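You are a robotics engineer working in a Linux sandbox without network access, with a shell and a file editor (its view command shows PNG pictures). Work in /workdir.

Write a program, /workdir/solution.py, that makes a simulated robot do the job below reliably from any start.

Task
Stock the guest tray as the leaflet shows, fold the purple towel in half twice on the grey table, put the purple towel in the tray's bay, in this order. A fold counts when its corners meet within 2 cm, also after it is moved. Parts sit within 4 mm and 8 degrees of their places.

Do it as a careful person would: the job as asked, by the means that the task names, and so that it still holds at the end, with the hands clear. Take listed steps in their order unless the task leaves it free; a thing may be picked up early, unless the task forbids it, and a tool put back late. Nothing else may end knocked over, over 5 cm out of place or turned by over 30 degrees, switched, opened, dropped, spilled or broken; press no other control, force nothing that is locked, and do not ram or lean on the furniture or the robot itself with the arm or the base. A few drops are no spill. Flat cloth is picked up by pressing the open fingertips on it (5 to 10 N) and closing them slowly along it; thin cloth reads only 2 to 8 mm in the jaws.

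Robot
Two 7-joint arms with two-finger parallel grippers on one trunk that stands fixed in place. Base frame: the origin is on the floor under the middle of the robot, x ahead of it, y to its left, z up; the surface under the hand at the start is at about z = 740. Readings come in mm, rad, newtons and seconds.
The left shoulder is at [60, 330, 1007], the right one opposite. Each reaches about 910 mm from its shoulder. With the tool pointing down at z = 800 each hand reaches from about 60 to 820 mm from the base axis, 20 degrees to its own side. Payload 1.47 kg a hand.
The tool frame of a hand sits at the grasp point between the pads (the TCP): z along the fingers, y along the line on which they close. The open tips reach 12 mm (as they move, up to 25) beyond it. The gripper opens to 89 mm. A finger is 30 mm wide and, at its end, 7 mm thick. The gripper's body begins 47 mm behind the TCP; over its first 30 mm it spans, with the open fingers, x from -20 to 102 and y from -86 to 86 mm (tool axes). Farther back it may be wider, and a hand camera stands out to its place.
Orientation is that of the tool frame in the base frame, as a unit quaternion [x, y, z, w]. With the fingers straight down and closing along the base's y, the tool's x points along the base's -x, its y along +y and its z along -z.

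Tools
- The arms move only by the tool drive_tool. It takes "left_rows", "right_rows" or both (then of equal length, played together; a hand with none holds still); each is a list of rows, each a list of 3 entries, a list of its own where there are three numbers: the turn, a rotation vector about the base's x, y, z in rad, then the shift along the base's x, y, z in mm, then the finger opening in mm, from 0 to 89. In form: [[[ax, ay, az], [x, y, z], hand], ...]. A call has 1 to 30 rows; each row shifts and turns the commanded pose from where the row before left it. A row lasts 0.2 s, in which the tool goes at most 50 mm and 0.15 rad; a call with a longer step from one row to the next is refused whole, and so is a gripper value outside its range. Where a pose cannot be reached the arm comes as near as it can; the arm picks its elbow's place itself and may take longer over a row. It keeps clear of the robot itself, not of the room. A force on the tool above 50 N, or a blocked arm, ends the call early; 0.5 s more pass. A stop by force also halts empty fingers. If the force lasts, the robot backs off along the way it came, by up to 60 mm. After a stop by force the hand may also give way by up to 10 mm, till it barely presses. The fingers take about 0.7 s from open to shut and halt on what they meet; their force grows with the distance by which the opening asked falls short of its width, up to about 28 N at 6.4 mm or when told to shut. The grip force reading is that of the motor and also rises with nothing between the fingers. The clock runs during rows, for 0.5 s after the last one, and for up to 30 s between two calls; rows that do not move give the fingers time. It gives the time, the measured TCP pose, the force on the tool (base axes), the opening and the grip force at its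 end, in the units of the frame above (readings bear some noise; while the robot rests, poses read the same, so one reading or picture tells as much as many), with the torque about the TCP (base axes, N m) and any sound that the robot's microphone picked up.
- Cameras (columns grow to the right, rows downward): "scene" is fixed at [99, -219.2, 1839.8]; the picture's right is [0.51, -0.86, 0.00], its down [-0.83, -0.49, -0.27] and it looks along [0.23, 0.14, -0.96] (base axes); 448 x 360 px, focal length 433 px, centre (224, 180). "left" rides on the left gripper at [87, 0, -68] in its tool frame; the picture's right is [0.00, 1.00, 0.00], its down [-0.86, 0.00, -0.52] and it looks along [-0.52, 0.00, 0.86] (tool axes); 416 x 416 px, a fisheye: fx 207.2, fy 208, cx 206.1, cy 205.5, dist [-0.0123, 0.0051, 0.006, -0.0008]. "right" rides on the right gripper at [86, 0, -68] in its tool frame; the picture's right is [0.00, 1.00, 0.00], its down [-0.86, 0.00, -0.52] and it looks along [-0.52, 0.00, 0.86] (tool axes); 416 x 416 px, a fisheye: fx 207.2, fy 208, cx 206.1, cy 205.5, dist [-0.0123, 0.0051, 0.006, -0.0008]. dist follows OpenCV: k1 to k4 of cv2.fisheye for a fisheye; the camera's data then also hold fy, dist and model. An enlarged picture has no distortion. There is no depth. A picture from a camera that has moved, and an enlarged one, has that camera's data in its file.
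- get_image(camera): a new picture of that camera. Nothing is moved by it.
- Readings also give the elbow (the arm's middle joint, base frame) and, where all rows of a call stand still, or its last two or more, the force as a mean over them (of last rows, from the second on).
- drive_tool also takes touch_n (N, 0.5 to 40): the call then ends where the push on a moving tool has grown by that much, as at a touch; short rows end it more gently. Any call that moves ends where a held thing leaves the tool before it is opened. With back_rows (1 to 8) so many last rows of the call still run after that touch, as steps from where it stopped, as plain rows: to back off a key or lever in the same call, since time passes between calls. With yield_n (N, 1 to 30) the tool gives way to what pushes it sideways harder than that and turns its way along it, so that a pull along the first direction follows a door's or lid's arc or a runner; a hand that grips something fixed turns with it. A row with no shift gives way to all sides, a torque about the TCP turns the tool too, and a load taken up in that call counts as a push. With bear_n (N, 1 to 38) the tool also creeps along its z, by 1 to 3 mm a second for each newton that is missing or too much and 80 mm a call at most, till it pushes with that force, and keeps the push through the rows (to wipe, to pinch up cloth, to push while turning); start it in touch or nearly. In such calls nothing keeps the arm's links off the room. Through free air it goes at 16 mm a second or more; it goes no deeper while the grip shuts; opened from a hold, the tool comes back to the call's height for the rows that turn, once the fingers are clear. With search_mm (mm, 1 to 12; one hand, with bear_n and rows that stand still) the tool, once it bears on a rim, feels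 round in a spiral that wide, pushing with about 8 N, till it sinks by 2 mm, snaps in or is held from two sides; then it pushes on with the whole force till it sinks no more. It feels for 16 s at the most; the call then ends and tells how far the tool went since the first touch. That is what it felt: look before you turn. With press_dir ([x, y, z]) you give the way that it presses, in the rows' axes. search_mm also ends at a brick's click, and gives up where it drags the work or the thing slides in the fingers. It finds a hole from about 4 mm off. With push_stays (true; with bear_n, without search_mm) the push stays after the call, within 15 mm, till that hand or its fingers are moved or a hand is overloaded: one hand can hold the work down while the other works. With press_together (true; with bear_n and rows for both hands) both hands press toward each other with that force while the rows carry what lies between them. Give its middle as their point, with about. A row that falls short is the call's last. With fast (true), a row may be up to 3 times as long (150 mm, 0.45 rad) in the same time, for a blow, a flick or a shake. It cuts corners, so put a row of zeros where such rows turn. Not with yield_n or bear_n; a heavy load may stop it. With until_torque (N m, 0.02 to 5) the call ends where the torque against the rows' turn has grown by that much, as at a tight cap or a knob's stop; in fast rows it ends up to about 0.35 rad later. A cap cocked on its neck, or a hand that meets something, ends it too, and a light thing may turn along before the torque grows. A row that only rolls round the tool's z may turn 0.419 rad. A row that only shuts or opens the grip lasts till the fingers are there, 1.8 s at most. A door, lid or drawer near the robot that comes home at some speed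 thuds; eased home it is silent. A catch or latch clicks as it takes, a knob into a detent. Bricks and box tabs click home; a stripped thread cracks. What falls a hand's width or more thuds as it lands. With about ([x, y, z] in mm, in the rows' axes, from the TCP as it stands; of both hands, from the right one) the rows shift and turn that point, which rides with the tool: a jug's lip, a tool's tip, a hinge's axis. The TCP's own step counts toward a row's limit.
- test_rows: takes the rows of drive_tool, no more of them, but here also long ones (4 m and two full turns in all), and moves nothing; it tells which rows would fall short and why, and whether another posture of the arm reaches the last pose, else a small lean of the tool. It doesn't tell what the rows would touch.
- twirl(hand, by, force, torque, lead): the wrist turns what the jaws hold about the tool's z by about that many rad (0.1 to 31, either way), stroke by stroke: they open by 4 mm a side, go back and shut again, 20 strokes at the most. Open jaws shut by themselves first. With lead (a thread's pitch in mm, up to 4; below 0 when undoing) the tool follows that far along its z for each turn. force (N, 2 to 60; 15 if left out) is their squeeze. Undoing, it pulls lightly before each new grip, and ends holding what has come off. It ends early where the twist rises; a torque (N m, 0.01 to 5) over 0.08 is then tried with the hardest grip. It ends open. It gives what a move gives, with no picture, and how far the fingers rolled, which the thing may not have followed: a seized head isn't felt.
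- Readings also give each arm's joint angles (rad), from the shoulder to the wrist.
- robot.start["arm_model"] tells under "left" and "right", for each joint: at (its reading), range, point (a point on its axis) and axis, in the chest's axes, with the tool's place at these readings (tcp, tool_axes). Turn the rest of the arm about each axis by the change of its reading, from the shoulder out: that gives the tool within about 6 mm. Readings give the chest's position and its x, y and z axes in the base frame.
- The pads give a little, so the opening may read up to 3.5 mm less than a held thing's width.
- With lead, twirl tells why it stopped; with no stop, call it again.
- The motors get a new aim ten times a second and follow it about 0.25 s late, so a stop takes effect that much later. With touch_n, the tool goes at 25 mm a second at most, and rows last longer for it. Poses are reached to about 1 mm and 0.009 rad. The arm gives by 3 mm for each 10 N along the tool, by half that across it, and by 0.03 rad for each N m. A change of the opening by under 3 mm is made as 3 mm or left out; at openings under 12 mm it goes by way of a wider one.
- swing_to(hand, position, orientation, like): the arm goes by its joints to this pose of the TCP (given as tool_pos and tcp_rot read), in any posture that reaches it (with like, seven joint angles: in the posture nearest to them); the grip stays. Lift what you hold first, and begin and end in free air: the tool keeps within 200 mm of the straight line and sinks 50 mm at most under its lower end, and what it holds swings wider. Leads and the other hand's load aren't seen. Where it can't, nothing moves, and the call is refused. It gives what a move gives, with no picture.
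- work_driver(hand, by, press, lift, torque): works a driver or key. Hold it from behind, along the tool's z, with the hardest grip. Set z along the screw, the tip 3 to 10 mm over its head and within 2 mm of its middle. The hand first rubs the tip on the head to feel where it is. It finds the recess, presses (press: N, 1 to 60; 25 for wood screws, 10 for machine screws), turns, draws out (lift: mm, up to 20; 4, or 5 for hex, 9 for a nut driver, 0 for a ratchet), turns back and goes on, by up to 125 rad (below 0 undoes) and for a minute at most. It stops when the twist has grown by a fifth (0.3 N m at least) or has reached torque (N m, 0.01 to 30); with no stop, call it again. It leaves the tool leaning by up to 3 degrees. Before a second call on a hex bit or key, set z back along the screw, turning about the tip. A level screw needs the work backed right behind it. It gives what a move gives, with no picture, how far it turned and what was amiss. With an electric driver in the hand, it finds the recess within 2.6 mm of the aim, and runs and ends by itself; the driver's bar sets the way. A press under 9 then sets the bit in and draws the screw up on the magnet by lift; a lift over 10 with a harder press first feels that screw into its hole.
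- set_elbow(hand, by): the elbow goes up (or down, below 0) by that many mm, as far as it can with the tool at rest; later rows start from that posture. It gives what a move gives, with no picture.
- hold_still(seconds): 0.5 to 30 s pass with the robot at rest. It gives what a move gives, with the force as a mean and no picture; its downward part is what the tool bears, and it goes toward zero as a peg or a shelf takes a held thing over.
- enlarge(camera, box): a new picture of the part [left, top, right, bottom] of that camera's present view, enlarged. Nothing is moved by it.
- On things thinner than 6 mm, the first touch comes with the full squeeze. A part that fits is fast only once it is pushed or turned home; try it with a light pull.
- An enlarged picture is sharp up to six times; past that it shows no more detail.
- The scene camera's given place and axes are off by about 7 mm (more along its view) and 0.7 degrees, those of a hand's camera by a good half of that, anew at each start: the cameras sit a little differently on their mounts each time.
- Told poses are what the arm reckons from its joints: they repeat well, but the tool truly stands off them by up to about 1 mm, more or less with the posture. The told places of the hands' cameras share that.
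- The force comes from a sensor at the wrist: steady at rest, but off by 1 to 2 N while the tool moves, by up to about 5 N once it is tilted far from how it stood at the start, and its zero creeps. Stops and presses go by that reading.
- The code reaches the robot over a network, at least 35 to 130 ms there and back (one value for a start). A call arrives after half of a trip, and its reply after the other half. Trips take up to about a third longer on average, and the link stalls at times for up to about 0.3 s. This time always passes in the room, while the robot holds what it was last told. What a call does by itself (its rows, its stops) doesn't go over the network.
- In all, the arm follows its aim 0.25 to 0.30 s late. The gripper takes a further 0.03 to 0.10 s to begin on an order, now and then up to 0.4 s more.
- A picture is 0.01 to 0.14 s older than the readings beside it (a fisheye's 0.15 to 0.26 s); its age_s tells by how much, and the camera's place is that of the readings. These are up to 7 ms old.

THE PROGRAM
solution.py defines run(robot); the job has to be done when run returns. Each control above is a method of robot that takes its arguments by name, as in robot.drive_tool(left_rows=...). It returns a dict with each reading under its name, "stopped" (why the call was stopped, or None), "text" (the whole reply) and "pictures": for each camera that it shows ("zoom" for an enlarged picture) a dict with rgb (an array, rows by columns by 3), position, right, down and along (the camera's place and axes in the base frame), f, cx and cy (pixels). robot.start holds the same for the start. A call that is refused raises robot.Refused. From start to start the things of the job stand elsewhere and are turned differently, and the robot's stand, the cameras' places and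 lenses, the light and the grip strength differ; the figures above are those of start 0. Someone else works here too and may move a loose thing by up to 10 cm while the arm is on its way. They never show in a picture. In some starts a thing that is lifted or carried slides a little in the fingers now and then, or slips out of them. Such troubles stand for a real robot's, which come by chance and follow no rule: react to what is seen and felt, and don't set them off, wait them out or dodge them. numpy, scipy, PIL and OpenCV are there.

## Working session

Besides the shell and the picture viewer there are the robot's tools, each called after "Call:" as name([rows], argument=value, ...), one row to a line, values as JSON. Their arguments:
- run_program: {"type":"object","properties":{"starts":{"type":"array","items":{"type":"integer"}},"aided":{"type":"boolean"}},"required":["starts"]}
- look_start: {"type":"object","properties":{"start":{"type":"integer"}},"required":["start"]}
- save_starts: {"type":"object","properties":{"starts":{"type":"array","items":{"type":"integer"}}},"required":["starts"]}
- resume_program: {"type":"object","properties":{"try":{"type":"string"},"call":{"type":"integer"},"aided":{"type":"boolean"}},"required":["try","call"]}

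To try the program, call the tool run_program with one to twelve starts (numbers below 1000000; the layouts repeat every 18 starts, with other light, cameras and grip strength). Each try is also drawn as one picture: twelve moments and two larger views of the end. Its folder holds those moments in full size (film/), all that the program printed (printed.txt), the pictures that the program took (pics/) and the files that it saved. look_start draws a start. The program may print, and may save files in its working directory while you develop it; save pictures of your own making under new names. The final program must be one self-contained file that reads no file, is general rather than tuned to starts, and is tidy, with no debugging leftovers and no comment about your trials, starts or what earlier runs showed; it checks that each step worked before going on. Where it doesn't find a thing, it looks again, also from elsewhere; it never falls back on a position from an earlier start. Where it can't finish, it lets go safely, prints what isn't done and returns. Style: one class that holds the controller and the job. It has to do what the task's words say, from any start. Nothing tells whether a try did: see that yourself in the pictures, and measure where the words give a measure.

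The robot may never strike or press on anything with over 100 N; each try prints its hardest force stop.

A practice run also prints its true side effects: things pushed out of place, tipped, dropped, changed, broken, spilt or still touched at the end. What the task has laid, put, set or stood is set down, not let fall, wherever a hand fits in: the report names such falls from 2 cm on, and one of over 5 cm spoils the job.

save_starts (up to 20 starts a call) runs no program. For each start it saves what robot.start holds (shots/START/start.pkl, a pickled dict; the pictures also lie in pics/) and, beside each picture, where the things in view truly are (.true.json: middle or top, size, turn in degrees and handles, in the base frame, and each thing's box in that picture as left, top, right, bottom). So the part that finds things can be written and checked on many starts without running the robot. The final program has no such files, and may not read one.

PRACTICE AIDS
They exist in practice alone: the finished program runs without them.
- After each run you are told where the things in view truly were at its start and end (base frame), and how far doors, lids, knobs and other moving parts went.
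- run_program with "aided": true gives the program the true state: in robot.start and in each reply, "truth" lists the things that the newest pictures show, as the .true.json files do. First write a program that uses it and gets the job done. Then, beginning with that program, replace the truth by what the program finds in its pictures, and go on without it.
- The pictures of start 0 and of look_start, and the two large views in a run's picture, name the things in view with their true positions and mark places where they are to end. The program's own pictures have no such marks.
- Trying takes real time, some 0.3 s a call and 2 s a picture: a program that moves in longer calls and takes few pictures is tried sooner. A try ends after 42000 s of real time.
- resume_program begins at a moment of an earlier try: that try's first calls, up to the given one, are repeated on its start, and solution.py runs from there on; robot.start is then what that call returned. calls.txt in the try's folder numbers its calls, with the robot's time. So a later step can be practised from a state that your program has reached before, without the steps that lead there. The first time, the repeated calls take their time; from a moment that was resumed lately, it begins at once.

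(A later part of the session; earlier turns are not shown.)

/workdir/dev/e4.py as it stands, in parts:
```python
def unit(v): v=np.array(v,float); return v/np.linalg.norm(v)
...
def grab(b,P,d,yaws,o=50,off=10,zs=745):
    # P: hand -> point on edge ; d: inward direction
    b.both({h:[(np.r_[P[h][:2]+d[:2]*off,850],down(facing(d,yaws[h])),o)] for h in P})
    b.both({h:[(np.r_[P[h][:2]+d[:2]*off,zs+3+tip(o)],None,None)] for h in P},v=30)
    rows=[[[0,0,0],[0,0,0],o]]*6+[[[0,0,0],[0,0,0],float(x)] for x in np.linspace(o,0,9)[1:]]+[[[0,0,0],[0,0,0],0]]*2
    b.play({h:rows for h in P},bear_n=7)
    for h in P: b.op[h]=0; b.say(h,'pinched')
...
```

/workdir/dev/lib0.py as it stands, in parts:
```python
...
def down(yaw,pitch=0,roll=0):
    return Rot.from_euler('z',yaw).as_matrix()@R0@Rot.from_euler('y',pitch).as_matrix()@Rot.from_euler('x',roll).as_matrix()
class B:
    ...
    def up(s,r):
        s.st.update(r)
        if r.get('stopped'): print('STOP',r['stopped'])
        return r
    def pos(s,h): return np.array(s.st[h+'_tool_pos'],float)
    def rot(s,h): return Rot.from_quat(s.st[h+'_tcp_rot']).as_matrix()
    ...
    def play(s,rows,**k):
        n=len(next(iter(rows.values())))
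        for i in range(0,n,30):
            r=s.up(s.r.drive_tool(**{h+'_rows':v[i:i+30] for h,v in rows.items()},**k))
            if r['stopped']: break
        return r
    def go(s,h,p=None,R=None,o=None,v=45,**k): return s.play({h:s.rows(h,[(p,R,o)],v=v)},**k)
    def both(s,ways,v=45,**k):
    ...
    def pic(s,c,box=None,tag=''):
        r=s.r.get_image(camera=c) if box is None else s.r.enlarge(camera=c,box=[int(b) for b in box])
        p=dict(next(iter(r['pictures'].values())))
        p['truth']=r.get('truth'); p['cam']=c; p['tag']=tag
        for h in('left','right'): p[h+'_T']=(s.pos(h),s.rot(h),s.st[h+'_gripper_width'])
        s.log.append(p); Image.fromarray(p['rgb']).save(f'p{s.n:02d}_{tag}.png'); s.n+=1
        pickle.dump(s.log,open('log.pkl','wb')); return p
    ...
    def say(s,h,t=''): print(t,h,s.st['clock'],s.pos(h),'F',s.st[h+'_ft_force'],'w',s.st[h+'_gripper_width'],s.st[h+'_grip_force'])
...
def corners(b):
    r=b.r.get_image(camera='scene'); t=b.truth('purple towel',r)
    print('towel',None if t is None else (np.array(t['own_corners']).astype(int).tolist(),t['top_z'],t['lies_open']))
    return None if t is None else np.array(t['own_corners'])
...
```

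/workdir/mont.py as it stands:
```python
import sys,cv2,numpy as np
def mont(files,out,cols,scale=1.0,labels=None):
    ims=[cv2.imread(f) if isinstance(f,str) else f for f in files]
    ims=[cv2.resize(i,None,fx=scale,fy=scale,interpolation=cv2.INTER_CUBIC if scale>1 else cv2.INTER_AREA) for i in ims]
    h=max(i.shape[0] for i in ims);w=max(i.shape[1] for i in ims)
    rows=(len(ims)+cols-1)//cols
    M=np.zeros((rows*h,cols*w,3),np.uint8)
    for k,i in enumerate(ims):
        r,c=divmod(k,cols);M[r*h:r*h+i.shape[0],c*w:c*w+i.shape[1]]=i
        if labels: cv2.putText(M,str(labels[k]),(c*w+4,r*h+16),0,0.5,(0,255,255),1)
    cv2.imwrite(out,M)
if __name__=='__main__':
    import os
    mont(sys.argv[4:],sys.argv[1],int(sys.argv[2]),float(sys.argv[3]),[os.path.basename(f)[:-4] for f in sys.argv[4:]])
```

Call:
run_program(starts=[17,35,71,89], aided=true)

```text
start 17: the program ran to its end; ended at 49 s after 30 calls; force stops 2, the hardest at 73 N; side effects: none; picture: runs/007_start17/film.png
truly, at the start (base frame, mm): bamboo guest tray middle [460.0, -461.0, 752.0], turned 6.0 degrees; white soap dish middle [328.0, 403.0, 758.0], turned 161.0 degrees; bamboo soap rack middle [476.0, 386.0, 753.0], turned 23.0 degrees; orange guest soap middle [392.0, 319.0, 762.0], turned 168.0 degrees; blue tooth mug middle [471.0, 238.0, 790.0], turned -79.0 degrees; green guest bottle middle [473.0, 168.0, 790.0], turned -174.0 degrees; pink guest bottle middle [319.0, 116.0, 754.0], turned 102.0 degrees; yellow guest bottle middle [413.0, 167.0, 790.0], turned 47.0 degrees; purple towel middle [490.0, -85.0, 743.0], its own corners [[314.0, 37.0, 743.0], [318.0, -211.0, 743.0], [660.0, -202.0, 744.0], [661.0, 38.0, 748.0]], 100% lying open;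 grey table top [695.0, -70.0, 740.0], turned -90.0 degrees; tray's bay top [406.0, -466.0, 747.0], turned 6.0 degrees; toiletries board middle [416.0, 288.0, 744.0], turned -79.0 degrees; guest tray leaflet middle [760.0, -120.0, 873.0], turned -90.0 degrees
truly, at the end (base frame, mm): bamboo guest tray middle [460.0, -461.0, 752.0], turned 6.0 degrees; white soap dish middle [328.0, 403.0, 758.0], turned 161.0 degrees; bamboo soap rack middle [476.0, 386.0, 753.0], turned 23.0 degrees; orange guest soap middle [392.0, 319.0, 762.0], turned 168.0 degrees; blue tooth mug middle [471.0, 238.0, 790.0], turned -79.0 degrees; green guest bottle middle [473.0, 168.0, 790.0], turned -174.0 degrees; pink guest bottle middle [319.0, 116.0, 754.0], turned 102.0 degrees; yellow guest bottle middle [413.0, 167.0, 790.0], turned 47.0 degrees; purple towel middle [405.0, -36.0, 752.0], its own corners [[339.0, 24.0, 743.0], [341.0, 10.0, 765.0], [329.0, 40.0, 750.0], [306.0, 26.0, 743.0]], 30% lying open; grey table top [695.0, -70.0, 740.0], turned -90.0 degrees; tray's bay top [406.0, -466.0, 747.0], turned 6.0 degrees; toiletries board middle [416.0, 288.0, 744.0], turned -79.0 degrees; guest tray leaflet middle [784.0, -121.0, 873.0], turned -91.0 degrees
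0.8 12
[0.532, -0.279, -0.164, 2.229, -0.049, 1.187, -1.176]
[0.552, -0.279, -0.182, 2.229, -0.054, 1.189, -1.173]
towel ([[314, 37, 743], [318, -211, 743], [660, -202, 744], [661, 38, 748]], 752.0, 1.0)
STOP stopped in row 7 (right hand): the force on the tool passed its limit at 73 N (the readings are from after the stop) (hand on the other arm); the commanded pose is now the measured one
dragged left 9.6 [364.9  24.4 836.2] F [0.5, 1.1, -0.1] w 19.9 0.1
dragged right 9.6 [ 363.1 -178.3  841.4] F [-0.2, -1.0, 0.2] w 19.9 0.0
towel ([[314, 37, 743], [318, -211, 743], [660, -202, 744], [661, 38, 748]], 752.0, 1.0)
t 45.389758348464966
pinched left 24.0 [655.8  19.5 767.7] F [-4.4, 22.7, 7.3] w 5.9 4.0
pinched right 24.0 [ 653.4 -186.   770.5] F [4.3, -23.1, 6.5] w 6.7 2.0
towel ([[339, 44, 743], [337, -205, 743], [654, -201, 744], [657, 36, 745]], 759.0, 0.97)
t 199.54518938064575
arc end left 28.7 [325.5  25.1 766.8] F [1.6, 36.1, -2.6] w 5.9 3.7
[333.18675383  19.55350406 777.77029876]
arc end right 28.7 [ 313.9 -180.   767.9] F [-2.3, -35.6, 4.0] w 4.5 21.6
[ 330.73701043 -181.7138523   777.95975941]
STOP stopped in row 6 (left hand): the force on the tool passed its limit at 62 N (the readings are from after the stop) (hand on the other arm); the commanded pose is now the measured one
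t 291.8631763458252
towel ([[341, 43, 743], [338, -205, 743], [299, -195, 747], [308, 46, 743]], 760.0, 0.56)
pinched right 42.5 [ 405.  -187.5  770.8] F [-0.4, 0.6, 6.9] w 12.9 19.7
towel ([[340, 24, 743], [351, -220, 743], [309, -219, 746], [307, 27, 743]], 766.0, 0.52)
t 411.08610916137695
arc end right 45.1 [409.4 -16.4 853.3] F [-0.4, -10.6, 4.7] w 12.9 20.2
[409.25539484  32.57468832 788.13220882]
towel ([[339, 24, 743], [341, 10, 765], [329, 40, 750], [306, 26, 743]], 773.0, 0.3)
t 485.39244771003723

start 35: the program ran to its end; ended at 54 s after 30 calls; force stops 1, the hardest at 73 N; side effects: gt towel is still touched; picture: runs/007_start35/film.png
truly, at the start (base frame, mm): bamboo guest tray middle [460.0, -461.0, 752.0], turned 6.0 degrees; white soap dish middle [328.0, 403.0, 758.0], turned 161.0 degrees; bamboo soap rack middle [476.0, 386.0, 753.0], turned 23.0 degrees; orange guest soap middle [392.0, 319.0, 762.0], turned 168.0 degrees; blue tooth mug middle [471.0, 238.0, 790.0], turned -79.0 degrees; green guest bottle middle [473.0, 168.0, 790.0], turned -174.0 degrees; pink guest bottle middle [319.0, 116.0, 754.0], turned 102.0 degrees; yellow guest bottle middle [413.0, 167.0, 790.0], turned 47.0 degrees; purple towel middle [490.0, -85.0, 743.0], its own corners [[314.0, 37.0, 743.0], [318.0, -211.0, 743.0], [660.0, -202.0, 744.0], [661.0, 38.0, 748.0]], 100% lying open; grey table top [695.0, -70.0, 740.0], turned -90.0 degrees; tray's bay top [406.0, -466.0, 747.0], turned 6.0 degrees; toiletries board middle [416.0, 288.0, 744.0], turned -79.0 degrees; guest tray leaflet middle [760.0, -120.0, 873.0], turned -90.0 degrees
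truly, at the end (base frame, mm): bamboo guest tray middle [460.0, -461.0, 752.0], turned 6.0 degrees; white soap dish middle [328.0, 403.0, 758.0], turned 161.0 degrees; bamboo soap rack middle [476.0, 386.0, 753.0], turned 23.0 degrees; orange guest soap middle [392.0, 319.0, 762.0], turned 168.0 degrees; blue tooth mug middle [471.0, 238.0, 790.0], turned -79.0 degrees; green guest bottle middle [473.0, 168.0, 790.0], turned -174.0 degrees; pink guest bottle middle [319.0, 116.0, 754.0], turned 102.0 degrees; yellow guest bottle middle [413.0, 167.0, 790.0], turned 47.0 degrees; purple towel middle [410.0, -15.0, 754.0], its own corners [[347.0, 31.0, 743.0], [351.0, 48.0, 772.0], [329.0, 68.0, 753.0], [315.0, 32.0, 743.0]], 29% lying open; grey table top [695.0, -70.0, 740.0], turned -90.0 degrees; tray's bay top [406.0, -466.0, 747.0], turned 6.0 degrees; toiletries board middle [416.0, 288.0, 744.0], turned -79.0 degrees; guest tray leaflet middle [784.0, -122.0, 873.0], turned -91.0 degrees
0.3 12
[0.536, -0.276, -0.169, 2.227, -0.049, 1.19, -1.176]
[0.548, -0.278, -0.178, 2.227, -0.052, 1.189, -1.173]
towel ([[314, 37, 743], [318, -211, 743], [660, -202, 744], [661, 38, 748]], 752.0, 1.0)
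STOP stopped in row 7 (right hand): the force on the tool passed its limit at 73 N (the readings are from after the stop) (hand on the other arm); the commanded pose is now the measured one
dragged left 9.3 [363.7  24.1 836.5] F [0.0, 2.0, 0.4] w 19.6 0.0
dragged right 9.3 [ 361.7 -178.2  841.9] F [-0.1, -2.0, 0.2] w 20.0 0.0
towel ([[314, 37, 743], [318, -211, 743], [660, -202, 744], [661, 38, 748]], 752.0, 1.0)
t 42.53066444396973
pinched left 28.8 [656.3  18.9 768.1] F [-2.1, 22.5, 7.7] w 4.9 19.6
pinched right 28.8 [ 653.7 -186.4  768.9] F [3.3, -22.6, 7.7] w 6.8 2.9
towel ([[342, 47, 743], [338, -202, 743], [655, -202, 742], [657, 36, 745]], 759.0, 0.98)
t 227.41732168197632
arc end left 33.3 [335.8  26.8 770.6] F [-1.2, 39.4, 2.0] w 4.9 20.1
[346.73741207  22.59902724 779.35158511]
arc end right 33.3 [ 332.6 -172.3  773.4] F [0.2, -40.5, 6.7] w 6.8 2.0
[ 342.21522865 -178.4540622   779.36410752]
t 351.4650230407715
towel ([[346, 47, 743], [338, -202, 743], [305, -191, 745], [315, 48, 744]], 754.0, 0.56)
pinched right 47.9 [ 408.9 -183.1  770.2] F [0.0, 1.1, 6.7] w 12.4 18.8
towel ([[348, 31, 743], [351, -215, 743], [312, -209, 747], [317, 32, 744]], 765.0, 0.52)
t 480.484970331192
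arc end right 51.1 [416.7  26.3 786. ] F [-0.3, 0.6, 1.1] w 12.4 18.9
[418.35852815  28.03925516 789.45780529]
towel ([[347, 31, 743], [351, 48, 772], [329, 68, 753], [315, 32, 743]], 790.0, 0.29)
t 571.4245705604553

start 71: the program ran to its end; ended at 48 s after 30 calls; force stops 1, the hardest at 71 N; side effects: none; picture: runs/007_start71/film.png
truly, at the start (base frame, mm): bamboo guest tray middle [460.0, -461.0, 752.0], turned 6.0 degrees; white soap dish middle [328.0, 403.0, 758.0], turned 161.0 degrees; bamboo soap rack middle [476.0, 386.0, 753.0], turned 23.0 degrees; orange guest soap middle [392.0, 319.0, 762.0], turned 168.0 degrees; blue tooth mug middle [471.0, 238.0, 790.0], turned -79.0 degrees; green guest bottle middle [473.0, 168.0, 790.0], turned -174.0 degrees; pink guest bottle middle [319.0, 116.0, 754.0], turned 102.0 degrees; yellow guest bottle middle [413.0, 167.0, 790.0], turned 47.0 degrees; purple towel middle [490.0, -85.0, 743.0], its own corners [[314.0, 37.0, 743.0], [318.0, -211.0, 743.0], [660.0, -202.0, 744.0], [661.0, 38.0, 748.0]], 100% lying open; grey table top [695.0, -70.0, 740.0], turned -90.0 degrees; tray's bay top [406.0, -466.0, 747.0], turned 6.0 degrees; toiletries board middle [416.0, 288.0, 744.0], turned -79.0 degrees; guest tray leaflet middle [760.0, -120.0, 873.0], turned -90.0 degrees
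truly, at the end (base frame, mm): bamboo guest tray middle [460.0, -461.0, 752.0], turned 6.0 degrees; white soap dish middle [328.0, 403.0, 758.0], turned 161.0 degrees; bamboo soap rack middle [476.0, 386.0, 753.0], turned 23.0 degrees; orange guest soap middle [392.0, 319.0, 762.0], turned 168.0 degrees; blue tooth mug middle [471.0, 238.0, 790.0], turned -79.0 degrees; green guest bottle middle [473.0, 168.0, 790.0], turned -174.0 degrees; pink guest bottle middle [319.0, 116.0, 754.0], turned 102.0 degrees; yellow guest bottle middle [413.0, 167.0, 790.0], turned 47.0 degrees; purple towel middle [423.0, -27.0, 753.0], its own corners [[343.0, 13.0, 743.0], [360.0, 45.0, 759.0], [334.0, 47.0, 743.0], [343.0, 18.0, 748.0]], 30% lying open; grey table top [695.0, -70.0, 740.0], turned -90.0 degrees; tray's bay top [406.0, -466.0, 747.0], turned 6.0 degrees; toiletries board middle [416.0, 288.0, 744.0], turned -79.0 degrees; guest tray leaflet middle [786.0, -120.0, 873.0], turned -90.0 degrees
0.0 12
[0.552, -0.274, -0.182, 2.225, -0.056, 1.19, -1.169]
[0.548, -0.278, -0.18, 2.229, -0.052, 1.189, -1.173]
towel ([[314, 37, 743], [318, -211, 743], [660, -202, 744], [661, 38, 748]], 752.0, 1.0)
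STOP stopped in row 7 (left hand): the force on the tool passed its limit at 71 N (the readings are from after the stop) (hand on the other arm); the commanded pose is now the measured one
dragged left 8.9 [365.3  25.6 843.1] F [-0.5, 1.8, 0.7] w 20.0 0.0
dragged right 8.9 [ 362.4 -178.5  839.2] F [0.5, -1.7, -0.8] w 20.0 0.1
towel ([[314, 37, 743], [318, -211, 743], [660, -202, 744], [661, 38, 748]], 752.0, 1.0)
t 43.14911937713623
pinched left 22.2 [655.6  20.1 769.1] F [-6.2, 25.1, 6.5] w 2.8 21.7
pinched right 22.2 [ 653.9 -186.3  767.7] F [4.4, -24.2, 7.5] w 6.8 2.9
towel ([[337, 39, 743], [339, -209, 743], [654, -203, 742], [655, 36, 746]], 757.0, 0.97)
t 187.9609797000885
arc end left 27.0 [345.6  21.6 771.5] F [-2.3, 40.6, 5.9] w 2.0 20.6
[348.93359015  15.5887637  776.95642519]
arc end right 27.0 [ 345.3 -180.1  771.1] F [2.4, -40.8, 4.9] w 4.8 23.0
[ 350.80390948 -184.71387846  776.98375197]
t 275.80150747299194
towel ([[347, 39, 743], [344, -209, 743], [317, -194, 755], [348, 42, 755]], 760.0, 0.52)
pinched right 41.2 [ 417.8 -188.6  770.7] F [0.8, 0.7, 7.3] w 11.2 21.0
towel ([[344, 20, 743], [359, -224, 743], [324, -213, 760], [345, 23, 755]], 771.0, 0.48)
t 405.7074019908905
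arc end right 44.1 [429.1  10.3 785.3] F [-0.1, 0.5, 2.7] w 10.8 19.4
[430.51410766  10.8478069  786.99935007]
towel ([[343, 13, 743], [360, 45, 759], [334, 47, 743], [343, 18, 748]], 779.0, 0.3)
t 503.7308132648468

start 89: the program ran to its end; ended at 52 s after 30 calls; force stops 1, the hardest at 70 N; side effects: none; picture: runs/007_start89/film.png
truly, at the start (base frame, mm): bamboo guest tray middle [461.0, -461.0, 752.0], turned 6.0 degrees; white soap dish middle [327.0, 403.0, 758.0], turned 161.0 degrees; bamboo soap rack middle [476.0, 386.0, 753.0], turned 23.0 degrees; orange guest soap middle [392.0, 319.0, 762.0], turned 168.0 degrees; blue tooth mug middle [471.0, 238.0, 790.0], turned -79.0 degrees; green guest bottle middle [473.0, 168.0, 790.0], turned -174.0 degrees; pink guest bottle middle [319.0, 117.0, 754.0], turned 102.0 degrees; yellow guest bottle middle [413.0, 167.0, 790.0], turned 47.0 degrees; purple towel middle [490.0, -85.0, 743.0], its own corners [[314.0, 37.0, 743.0], [319.0, -211.0, 743.0], [660.0, -202.0, 744.0], [661.0, 38.0, 748.0]], 100% lying open; grey table top [695.0, -70.0, 740.0], turned -90.0 degrees; tray's bay top [406.0, -466.0, 747.0], turned 6.0 degrees; toiletries board middle [416.0, 288.0, 744.0], turned -79.0 degrees; guest tray leaflet middle [760.0, -120.0, 873.0], turned -90.0 degrees
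truly, at the end (base frame, mm): bamboo guest tray middle [461.0, -461.0, 752.0], turned 6.0 degrees; white soap dish middle [327.0, 403.0, 758.0], turned 161.0 degrees; bamboo soap rack middle [476.0, 386.0, 753.0], turned 23.0 degrees; orange guest soap middle [392.0, 319.0, 762.0], turned 168.0 degrees; blue tooth mug middle [471.0, 238.0, 790.0], turned -79.0 degrees; green guest bottle middle [473.0, 168.0, 790.0], turned -174.0 degrees; pink guest bottle middle [319.0, 117.0, 754.0], turned 102.0 degrees; yellow guest bottle middle [413.0, 167.0, 790.0], turned 47.0 degrees; purple towel middle [408.0, -29.0, 754.0], its own corners [[337.0, 18.0, 743.0], [343.0, 29.0, 765.0], [314.0, 34.0, 747.0], [318.0, 26.0, 743.0]], 29% lying open; grey table top [695.0, -70.0, 740.0], turned -90.0 degrees; tray's bay top [406.0, -466.0, 747.0], turned 6.0 degrees; toiletries board middle [416.0, 288.0, 744.0], turned -79.0 degrees; guest tray leaflet middle [786.0, -120.0, 873.0], turned -90.0 degrees
0.55 12
[0.536, -0.278, -0.169, 2.229, -0.049, 1.189, -1.176]
[0.497, -0.278, -0.133, 2.232, -0.04, 1.185, -1.189]
towel ([[314, 37, 743], [319, -211, 743], [660, -202, 744], [661, 38, 748]], 752.0, 1.0)
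STOP stopped in row 7 (right hand): the force on the tool passed its limit at 70 N (the readings are from after the stop) (hand on the other arm); the commanded pose is now the measured one
dragged left 12.5 [365.3  23.8 844.4] F [-0.2, 1.1, 0.1] w 19.9 0.0
dragged right 12.5 [ 362.8 -178.9  839.8] F [0.3, -1.0, -0.1] w 19.5 0.1
towel ([[314, 37, 743], [319, -211, 743], [660, -202, 744], [661, 38, 748]], 752.0, 1.0)
t 57.66804027557373
pinched left 26.4 [655.7  19.7 769.8] F [-6.1, 23.1, 7.4] w 2.0 23.6
pinched right 26.4 [ 652.9 -185.3  767.8] F [3.1, -22.7, 7.0] w 6.6 4.4
towel ([[337, 37, 743], [343, -212, 743], [653, -201, 743], [657, 36, 746]], 759.0, 0.98)
t 206.69406080245972
STOP stopped in row 18 (left hand): the held thing left the tool; the commanded pose is now the measured one
arc end left 31.7 [326.3  26.1 774.6] F [0.9, -0.3, -0.4] w 0.0 13.8
[335.92418576  13.50612458 779.31165979]
arc end right 31.7 [ 334.3 -177.8  776.3] F [1.0, 1.2, 0.5] w 6.2 3.9
[ 341.84297501 -187.76415127  779.73099697]
t 307.5588068962097
towel ([[337, 37, 743], [343, -212, 743], [308, -195, 745], [317, 44, 749]], 758.0, 0.56)
pinched right 46.0 [ 412.9 -191.3  770.9] F [-0.4, 1.4, 6.7] w 12.5 24.8
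towel ([[338, 19, 743], [357, -227, 743], [314, -216, 748], [318, 25, 749]], 764.0, 0.53)
t 437.1442861557007
arc end right 48.6 [413.1  -4.2 839.7] F [-0.1, 0.4, -0.6] w 12.5 25.0
[413.87660299  24.18766389 789.66296608]
towel ([[337, 18, 743], [343, 29, 765], [314, 34, 747], [318, 26, 743]], 782.0, 0.29)
t 503.0375916957855
```

```bash
cd /workdir/runs; L=$(ls | tail -4); for d in $L; do echo == $d; cut -c1-130 $d/printed.txt | grep -v STOP| head -40; done; python3 ../mont.py ../v/a.png 5 0.75 $(for d in $L; do ls $d/p??_*; done)
```

```text
== 007_start17
0.8 12
[0.532, -0.279, -0.164, 2.229, -0.049, 1.187, -1.176]
[0.552, -0.279, -0.182, 2.229, -0.054, 1.189, -1.173]
towel ([[314, 37, 743], [318, -211, 743], [660, -202, 744], [661, 38, 748]], 752.0, 1.0)
dragged left 9.6 [364.9  24.4 836.2] F [0.5, 1.1, -0.1] w 19.9 0.1
dragged right 9.6 [ 363.1 -178.3  841.4] F [-0.2, -1.0, 0.2] w 19.9 0.0
towel ([[314, 37, 743], [318, -211, 743], [660, -202, 744], [661, 38, 748]], 752.0, 1.0)
t 45.389758348464966
pinched left 24.0 [655.8  19.5 767.7] F [-4.4, 22.7, 7.3] w 5.9 4.0
pinched right 24.0 [ 653.4 -186.   770.5] F [4.3, -23.1, 6.5] w 6.7 2.0
towel ([[339, 44, 743], [337, -205, 743], [654, -201, 744], [657, 36, 745]], 759.0, 0.97)
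t 199.54518938064575
arc end left 28.7 [325.5  25.1 766.8] F [1.6, 36.1, -2.6] w 5.9 3.7
[333.18675383  19.55350406 777.77029876]
arc end right 28.7 [ 313.9 -180.   767.9] F [-2.3, -35.6, 4.0] w 4.5 21.6
[ 330.73701043 -181.7138523   777.95975941]
t 291.8631763458252
towel ([[341, 43, 743], [338, -205, 743], [299, -195, 747], [308, 46, 743]], 760.0, 0.56)
pinched right 42.5 [ 405.  -187.5  770.8] F [-0.4, 0.6, 6.9] w 12.9 19.7
towel ([[340, 24, 743], [351, -220, 743], [309, -219, 746], [307, 27, 743]], 766.0, 0.52)
t 411.08610916137695
arc end right 45.1 [409.4 -16.4 853.3] F [-0.4, -10.6, 4.7] w 12.9 20.2
[409.25539484  32.57468832 788.13220882]
towel ([[339, 24, 743], [341, 10, 765], [329, 40, 750], [306, 26, 743]], 773.0, 0.3)
t 485.39244771003723
== 007_start35
0.3 12
[0.536, -0.276, -0.169, 2.227, -0.049, 1.19, -1.176]
[0.548, -0.278, -0.178, 2.227, -0.052, 1.189, -1.173]
towel ([[314, 37, 743], [318, -211, 743], [660, -202, 744], [661, 38, 748]], 752.0, 1.0)
dragged left 9.3 [363.7  24.1 836.5] F [0.0, 2.0, 0.4] w 19.6 0.0
dragged right 9.3 [ 361.7 -178.2  841.9] F [-0.1, -2.0, 0.2] w 20.0 0.0
towel ([[314, 37, 743], [318, -211, 743], [660, -202, 744], [661, 38, 748]], 752.0, 1.0)
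t 42.53066444396973
pinched left 28.8 [656.3  18.9 768.1] F [-2.1, 22.5, 7.7] w 4.9 19.6
pinched right 28.8 [ 653.7 -186.4  768.9] F [3.3, -22.6, 7.7] w 6.8 2.9
towel ([[342, 47, 743], [338, -202, 743], [655, -202, 742], [657, 36, 745]], 759.0, 0.98)
t 227.41732168197632
arc end left 33.3 [335.8  26.8 770.6] F [-1.2, 39.4, 2.0] w 4.9 20.1
[346.73741207  22.59902724 779.35158511]
arc end right 33.3 [ 332.6 -172.3  773.4] F [0.2, -40.5, 6.7] w 6.8 2.0
[ 342.21522865 -178.4540622   779.36410752]
t 351.4650230407715
towel ([[346, 47, 743], [338, -202, 743], [305, -191, 745], [315, 48, 744]], 754.0, 0.56)
pinched right 47.9 [ 408.9 -183.1  770.2] F [0.0, 1.1, 6.7] w 12.4 18.8
towel ([[348, 31, 743], [351, -215, 743], [312, -209, 747], [317, 32, 744]], 765.0, 0.52)
t 480.484970331192
arc end right 51.1 [416.7  26.3 786. ] F [-0.3, 0.6, 1.1] w 12.4 18.9
[418.35852815  28.03925516 789.45780529]
towel ([[347, 31, 743], [351, 48, 772], [329, 68, 753], [315, 32, 743]], 790.0, 0.29)
t 571.4245705604553
== 007_start71
0.0 12
[0.552, -0.274, -0.182, 2.225, -0.056, 1.19, -1.169]
[0.548, -0.278, -0.18, 2.229, -0.052, 1.189, -1.173]
towel ([[314, 37, 743], [318, -211, 743], [660, -202, 744], [661, 38, 748]], 752.0, 1.0)
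dragged left 8.9 [365.3  25.6 843.1] F [-0.5, 1.8, 0.7] w 20.0 0.0
dragged right 8.9 [ 362.4 -178.5  839.2] F [0.5, -1.7, -0.8] w 20.0 0.1
towel ([[314, 37, 743], [318, -211, 743], [660, -202, 744], [661, 38, 748]], 752.0, 1.0)
t 43.14911937713623
pinched left 22.2 [655.6  20.1 769.1] F [-6.2, 25.1, 6.5] w 2.8 21.7
pinched right 22.2 [ 653.9 -186.3  767.7] F [4.4, -24.2, 7.5] w 6.8 2.9
towel ([[337, 39, 743], [339, -209, 743], [654, -203, 742], [655, 36, 746]], 757.0, 0.97)
t 187.9609797000885
arc end left 27.0 [345.6  21.6 771.5] F [-2.3, 40.6, 5.9] w 2.0 20.6
[348.93359015  15.5887637  776.95642519]
arc end right 27.0 [ 345.3 -180.1  771.1] F [2.4, -40.8, 4.9] w 4.8 23.0
[ 350.80390948 -184.71387846  776.98375197]
t 275.80150747299194
towel ([[347, 39, 743], [344, -209, 743], [317, -194, 755], [348, 42, 755]], 760.0, 0.52)
pinched right 41.2 [ 417.8 -188.6  770.7] F [0.8, 0.7, 7.3] w 11.2 21.0
towel ([[344, 20, 743], [359, -224, 743], [324, -213, 760], [345, 23, 755]], 771.0, 0.48)
t 405.7074019908905
arc end right 44.1 [429.1  10.3 785.3] F [-0.1, 0.5, 2.7] w 10.8 19.4
[430.51410766  10.8478069  786.99935007]
towel ([[343, 13, 743], [360, 45, 759], [334, 47, 743], [343, 18, 748]], 779.0, 0.3)
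t 503.7308132648468
== 007_start89
0.55 12
[0.536, -0.278, -0.169, 2.229, -0.049, 1.189, -1.176]
[0.497, -0.278, -0.133, 2.232, -0.04, 1.185, -1.189]
towel ([[314, 37, 743], [319, -211, 743], [660, -202, 744], [661, 38, 748]], 752.0, 1.0)
dragged left 12.5 [365.3  23.8 844.4] F [-0.2, 1.1, 0.1] w 19.9 0.0
dragged right 12.5 [ 362.8 -178.9  839.8] F [0.3, -1.0, -0.1] w 19.5 0.1
towel ([[314, 37, 743], [319, -211, 743], [660, -202, 744], [661, 38, 748]], 752.0, 1.0)
t 57.66804027557373
pinched left 26.4 [655.7  19.7 769.8] F [-6.1, 23.1, 7.4] w 2.0 23.6
pinched right 26.4 [ 652.9 -185.3  767.8] F [3.1, -22.7, 7.0] w 6.6 4.4
towel ([[337, 37, 743], [343, -212, 743], [653, -201, 743], [657, 36, 746]], 759.0, 0.98)
t 206.69406080245972
arc end left 31.7 [326.3  26.1 774.6] F [0.9, -0.3, -0.4] w 0.0 13.8
[335.92418576  13.50612458 779.31165979]
arc end right 31.7 [ 334.3 -177.8  776.3] F [1.0, 1.2, 0.5] w 6.2 3.9
[ 341.84297501 -187.76415127  779.73099697]
t 307.5588068962097
towel ([[337, 37, 743], [343, -212, 743], [308, -195, 745], [317, 44, 749]], 758.0, 0.56)
pinched right 46.0 [ 412.9 -191.3  770.9] F [-0.4, 1.4, 6.7] w 12.5 24.8
towel ([[338, 19, 743], [357, -227, 743], [314, -216, 748], [318, 25, 749]], 764.0, 0.53)
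t 437.1442861557007
arc end right 48.6 [413.1  -4.2 839.7] F [-0.1, 0.4, -0.6] w 12.5 25.0
[413.87660299  24.18766389 789.66296608]
towel ([[337, 18, 743], [343, 29, 765], [314, 34, 747], [318, 26, 743]], 782.0, 0.29)
t 503.0375916957855
```

View /workdir/v/a.png

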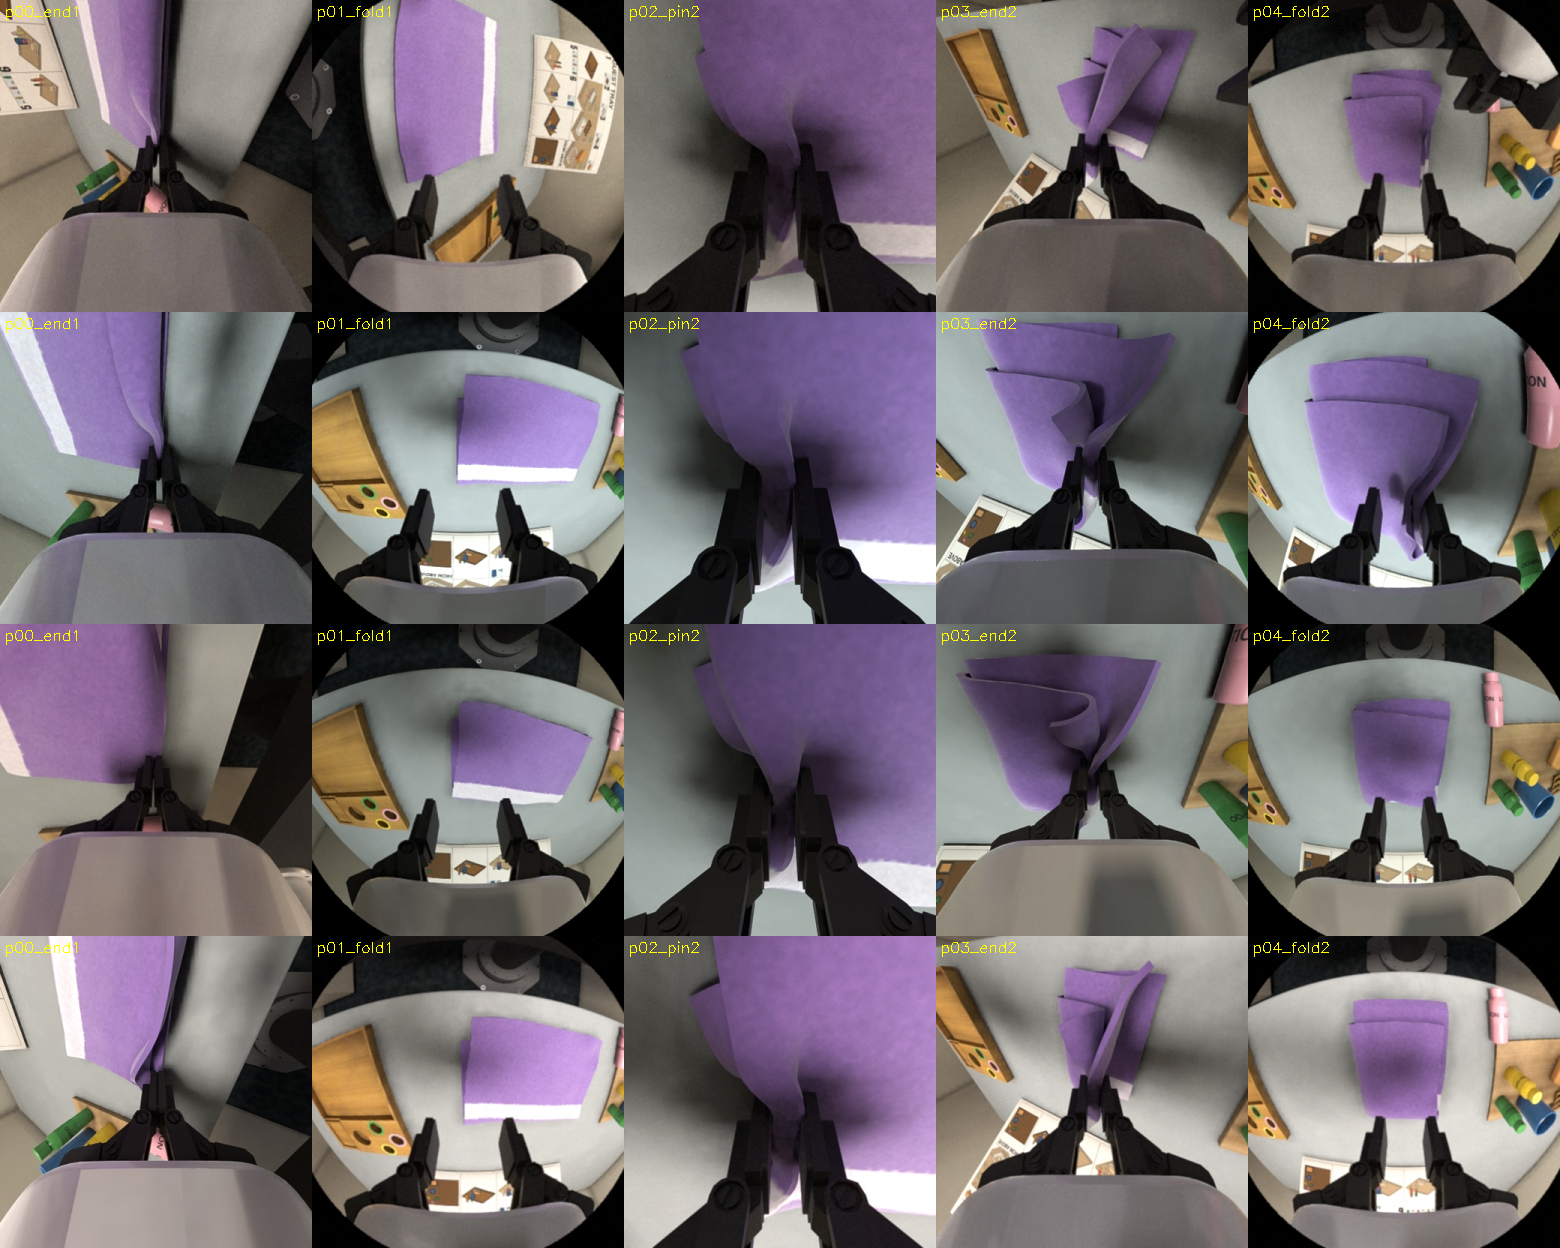

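```bash
cd /workdir/dev; cat >> lib0.py <<'E'
import builtins
def print(*a):
    with open('out.txt','a') as f: builtins.print(*a,file=f)
np.set_printoptions(precision=0,suppress=True)
E
python3 - <<'E'
s=open('e4.py').read()
s=s[:s.index('def arc')]+'''
def arc(b,ends,d,lean,height,t0=0,t1=1,n=10,S=None):
    ax=np.cross([0,0,1],d); ways={}
    S=S or {h:(b.pos(h)+b.rot(h)[:,2]*25,b.rot(h)) for h in ends}
    for h,e in ends.items():
        s,R=S[h]; w=[]
        for t in np.linspace(0,1,n+1)[1:]:
            if not t0+1e-6<t<=t1+1e-6: continue
            Q=Rot.from_rotvec(ax*lean*t).as_matrix()@R
            p=s+(e-s)*(1-np.cos(np.pi*t))/2+[0,0,height*np.sin(np.pi*t)]
            w.append((p-Q[:,2]*25,Q,None))
        ways[h]=w
    b.both(ways,v=30)
    if t1==1:
        for h in ends: b.say(h,'arc end'); print('  tip',b.pos(h)+b.rot(h)[:,2]*25,ends[h])
    return S
def letgo(b,hs,o=30):
    b.both({h:[(None,None,o)] for h in hs})
    b.both({h:[(b.pos(h)-b.rot(h)[:,2]*40,None,None),(b.pos(h)-b.rot(h)[:,2]*40+[0,0,80],None,None)] for h in hs},v=20)
def run(robot):
    b=B(robot); key=int(b.st['pictures']['scene']['position'][0]); t0=time.time()
    V={97:(0.6,50,10,100, 86,50,10, 86,70,15),-17:(0.6,40,5,100, 55,50,10, 55,70,15),71:(0.6,44,10,80, 40,56,12, 55,80,20),112:(0.8,50,10,80, 60,44,8, 70,60,12),
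       23:(0.45,36,6,100, 60,50,10, 40,70,15),118:(0.6,50,10,115, 70,60,15, 86,89,20)}[key]; print(V)
    lean,o1,f1,H,s2,o2,f2,s3,o3,f3=V
    Y={'left':1.5*np.pi,'right':-1.5*np.pi}
    for h,y,like in(('left',150,[0.7,-0.2,-0.2,2.0,0,1.3,1.9]),('right',-150,[0.7,-0.2,-0.2,2.0,0,1.3,1.9])):
        b.up(robot.swing_to(hand=h,position=[430,y*1.3,1000],orientation=list(Rot.from_matrix(down(Y[h])).as_quat()),like=like))
    c=corners(b); a=unit(np.r_[(c[2]+c[3]-c[0]-c[1])[:2],0]); l=np.cross([0,0,1],a)
    P={'left':c[0]+a*70-l*40,'right':c[1]+a*70+l*40}
    b.both({h:[(np.r_[P[h][:2],860],None,20),(np.r_[P[h][:2],747+25],None,None)] for h in P})
    b.play({h:[[[0,0,0],[0,0,0],20]]*4+[[[0,0,0],[-5,-4,0],20]]*6 for h in P},bear_n=4)
    for h in P: b.say(h,'dragged')
    b.both({h:[(b.pos(h)+[0,0,80],None,None)] for h in P})
    c=corners(b); a=unit(np.r_[(c[2]+c[3]-c[0]-c[1])[:2],0]); l=np.cross([0,0,1],a); print('t',time.time()-t0)
    grab(b,{'left':c[3]-l*25,'right':c[2]+l*25},-a,Y,o1,f1); g=o1/2+f1
    c=corners(b); b.pic('left',[106,130,306,330],'pin1')
    z=752+12*np.sin(lean)
    E=lambda c:{'left':np.r_[(c[0]-l*25+a*g)[:2],z],'right':np.r_[(c[1]+l*25+a*g)[:2],z]}
    S=arc(b,E(c),-a,lean,H,0,0.7); c=corners(b); b.pic('left',None,'mid1')
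    arc(b,E(c),-a,lean,H,0.7,1,S=S)
    letgo(b,['left','right'],40); print('t',time.time()-t0)
    b.both({'left':[([400,350,1050],down(Y['left']),None)],'right':[([380,-200,900],down(-np.pi),50),([380,-200,900],down(-np.pi/2),50),([380,-200,900],down(0),50)][0:1]})
    c=corners(b); b.pic('right',None,'fold1')
    m=(c[1]+c[2])/2+a*s2; h='right'
    grab(b,{h:m},l,{h:-np.pi},o2,f2,zs=750); g=o2/2+f2
    c=corners(b); print('t',time.time()-t0)
    E=lambda c:{h:np.r_[((c[0]+c[3])/2+a*s2-l*g)[:2],z+10]}
    S=arc(b,E(c),l,lean,H*0.65,0,0.7); c=corners(b); arc(b,E(c),l,lean,H*0.65,0.7,1,S=S)
    letgo(b,[h],55); b.go(h,np.r_[m[:2]+l[:2]*180,880],down(-np.pi)); c=corners(b); b.pic(h,None,'fold2'); print('t',time.time()-t0)
    m=c.mean(0)+a*s3
    grab(b,{h:m},-l,{h:-np.pi},o3,f3,zs=760); g=o3/2+f3; b.pic(h,[106,130,306,330],'pin3'); corners(b)
    b.both({h:[(b.pos(h)+[0,0,50]-l*20,None,None),(b.pos(h)+[0,0,140]-l*40,None,None)]},v=20); b.say(h,'lifted'); b.pic(h,[56,80,356,380],'lift3'); corners(b)
    bay=np.array([406,-466,747.]); u=-np.array([np.cos(0.105),np.sin(0.105),0]); Q=Rot.from_euler('z',np.pi/2+0.105-np.arctan2(a[1],a[0])).as_matrix()
    R=Q@b.rot(h); o=bay-(Q@a)*(86-s3)
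    b.go(h,o-u*45+[0,0,160],R,v=35); ax=np.cross([0,0,1],u); w=[]
    for s,zz,ln in((-45,100,0),(-30,70,0.15),(-10,48,0.3),(61-g,28,0.4)):
        Rl=Rot.from_rotvec(ax*ln).as_matrix()@R; w.append((o+u*s+[0,0,zz]-Rl[:,2]*25,Rl,None))
    b.both({h:w},v=15); b.say(h,'laid'); letgo(b,[h],70); corners(b); b.pic(h,None,'bay'); print('t',time.time()-t0)
'''
open('e5.py','w').write(s)
E
cat lib0.py e5.py > ../solution.py
```

```text
(no output)
```

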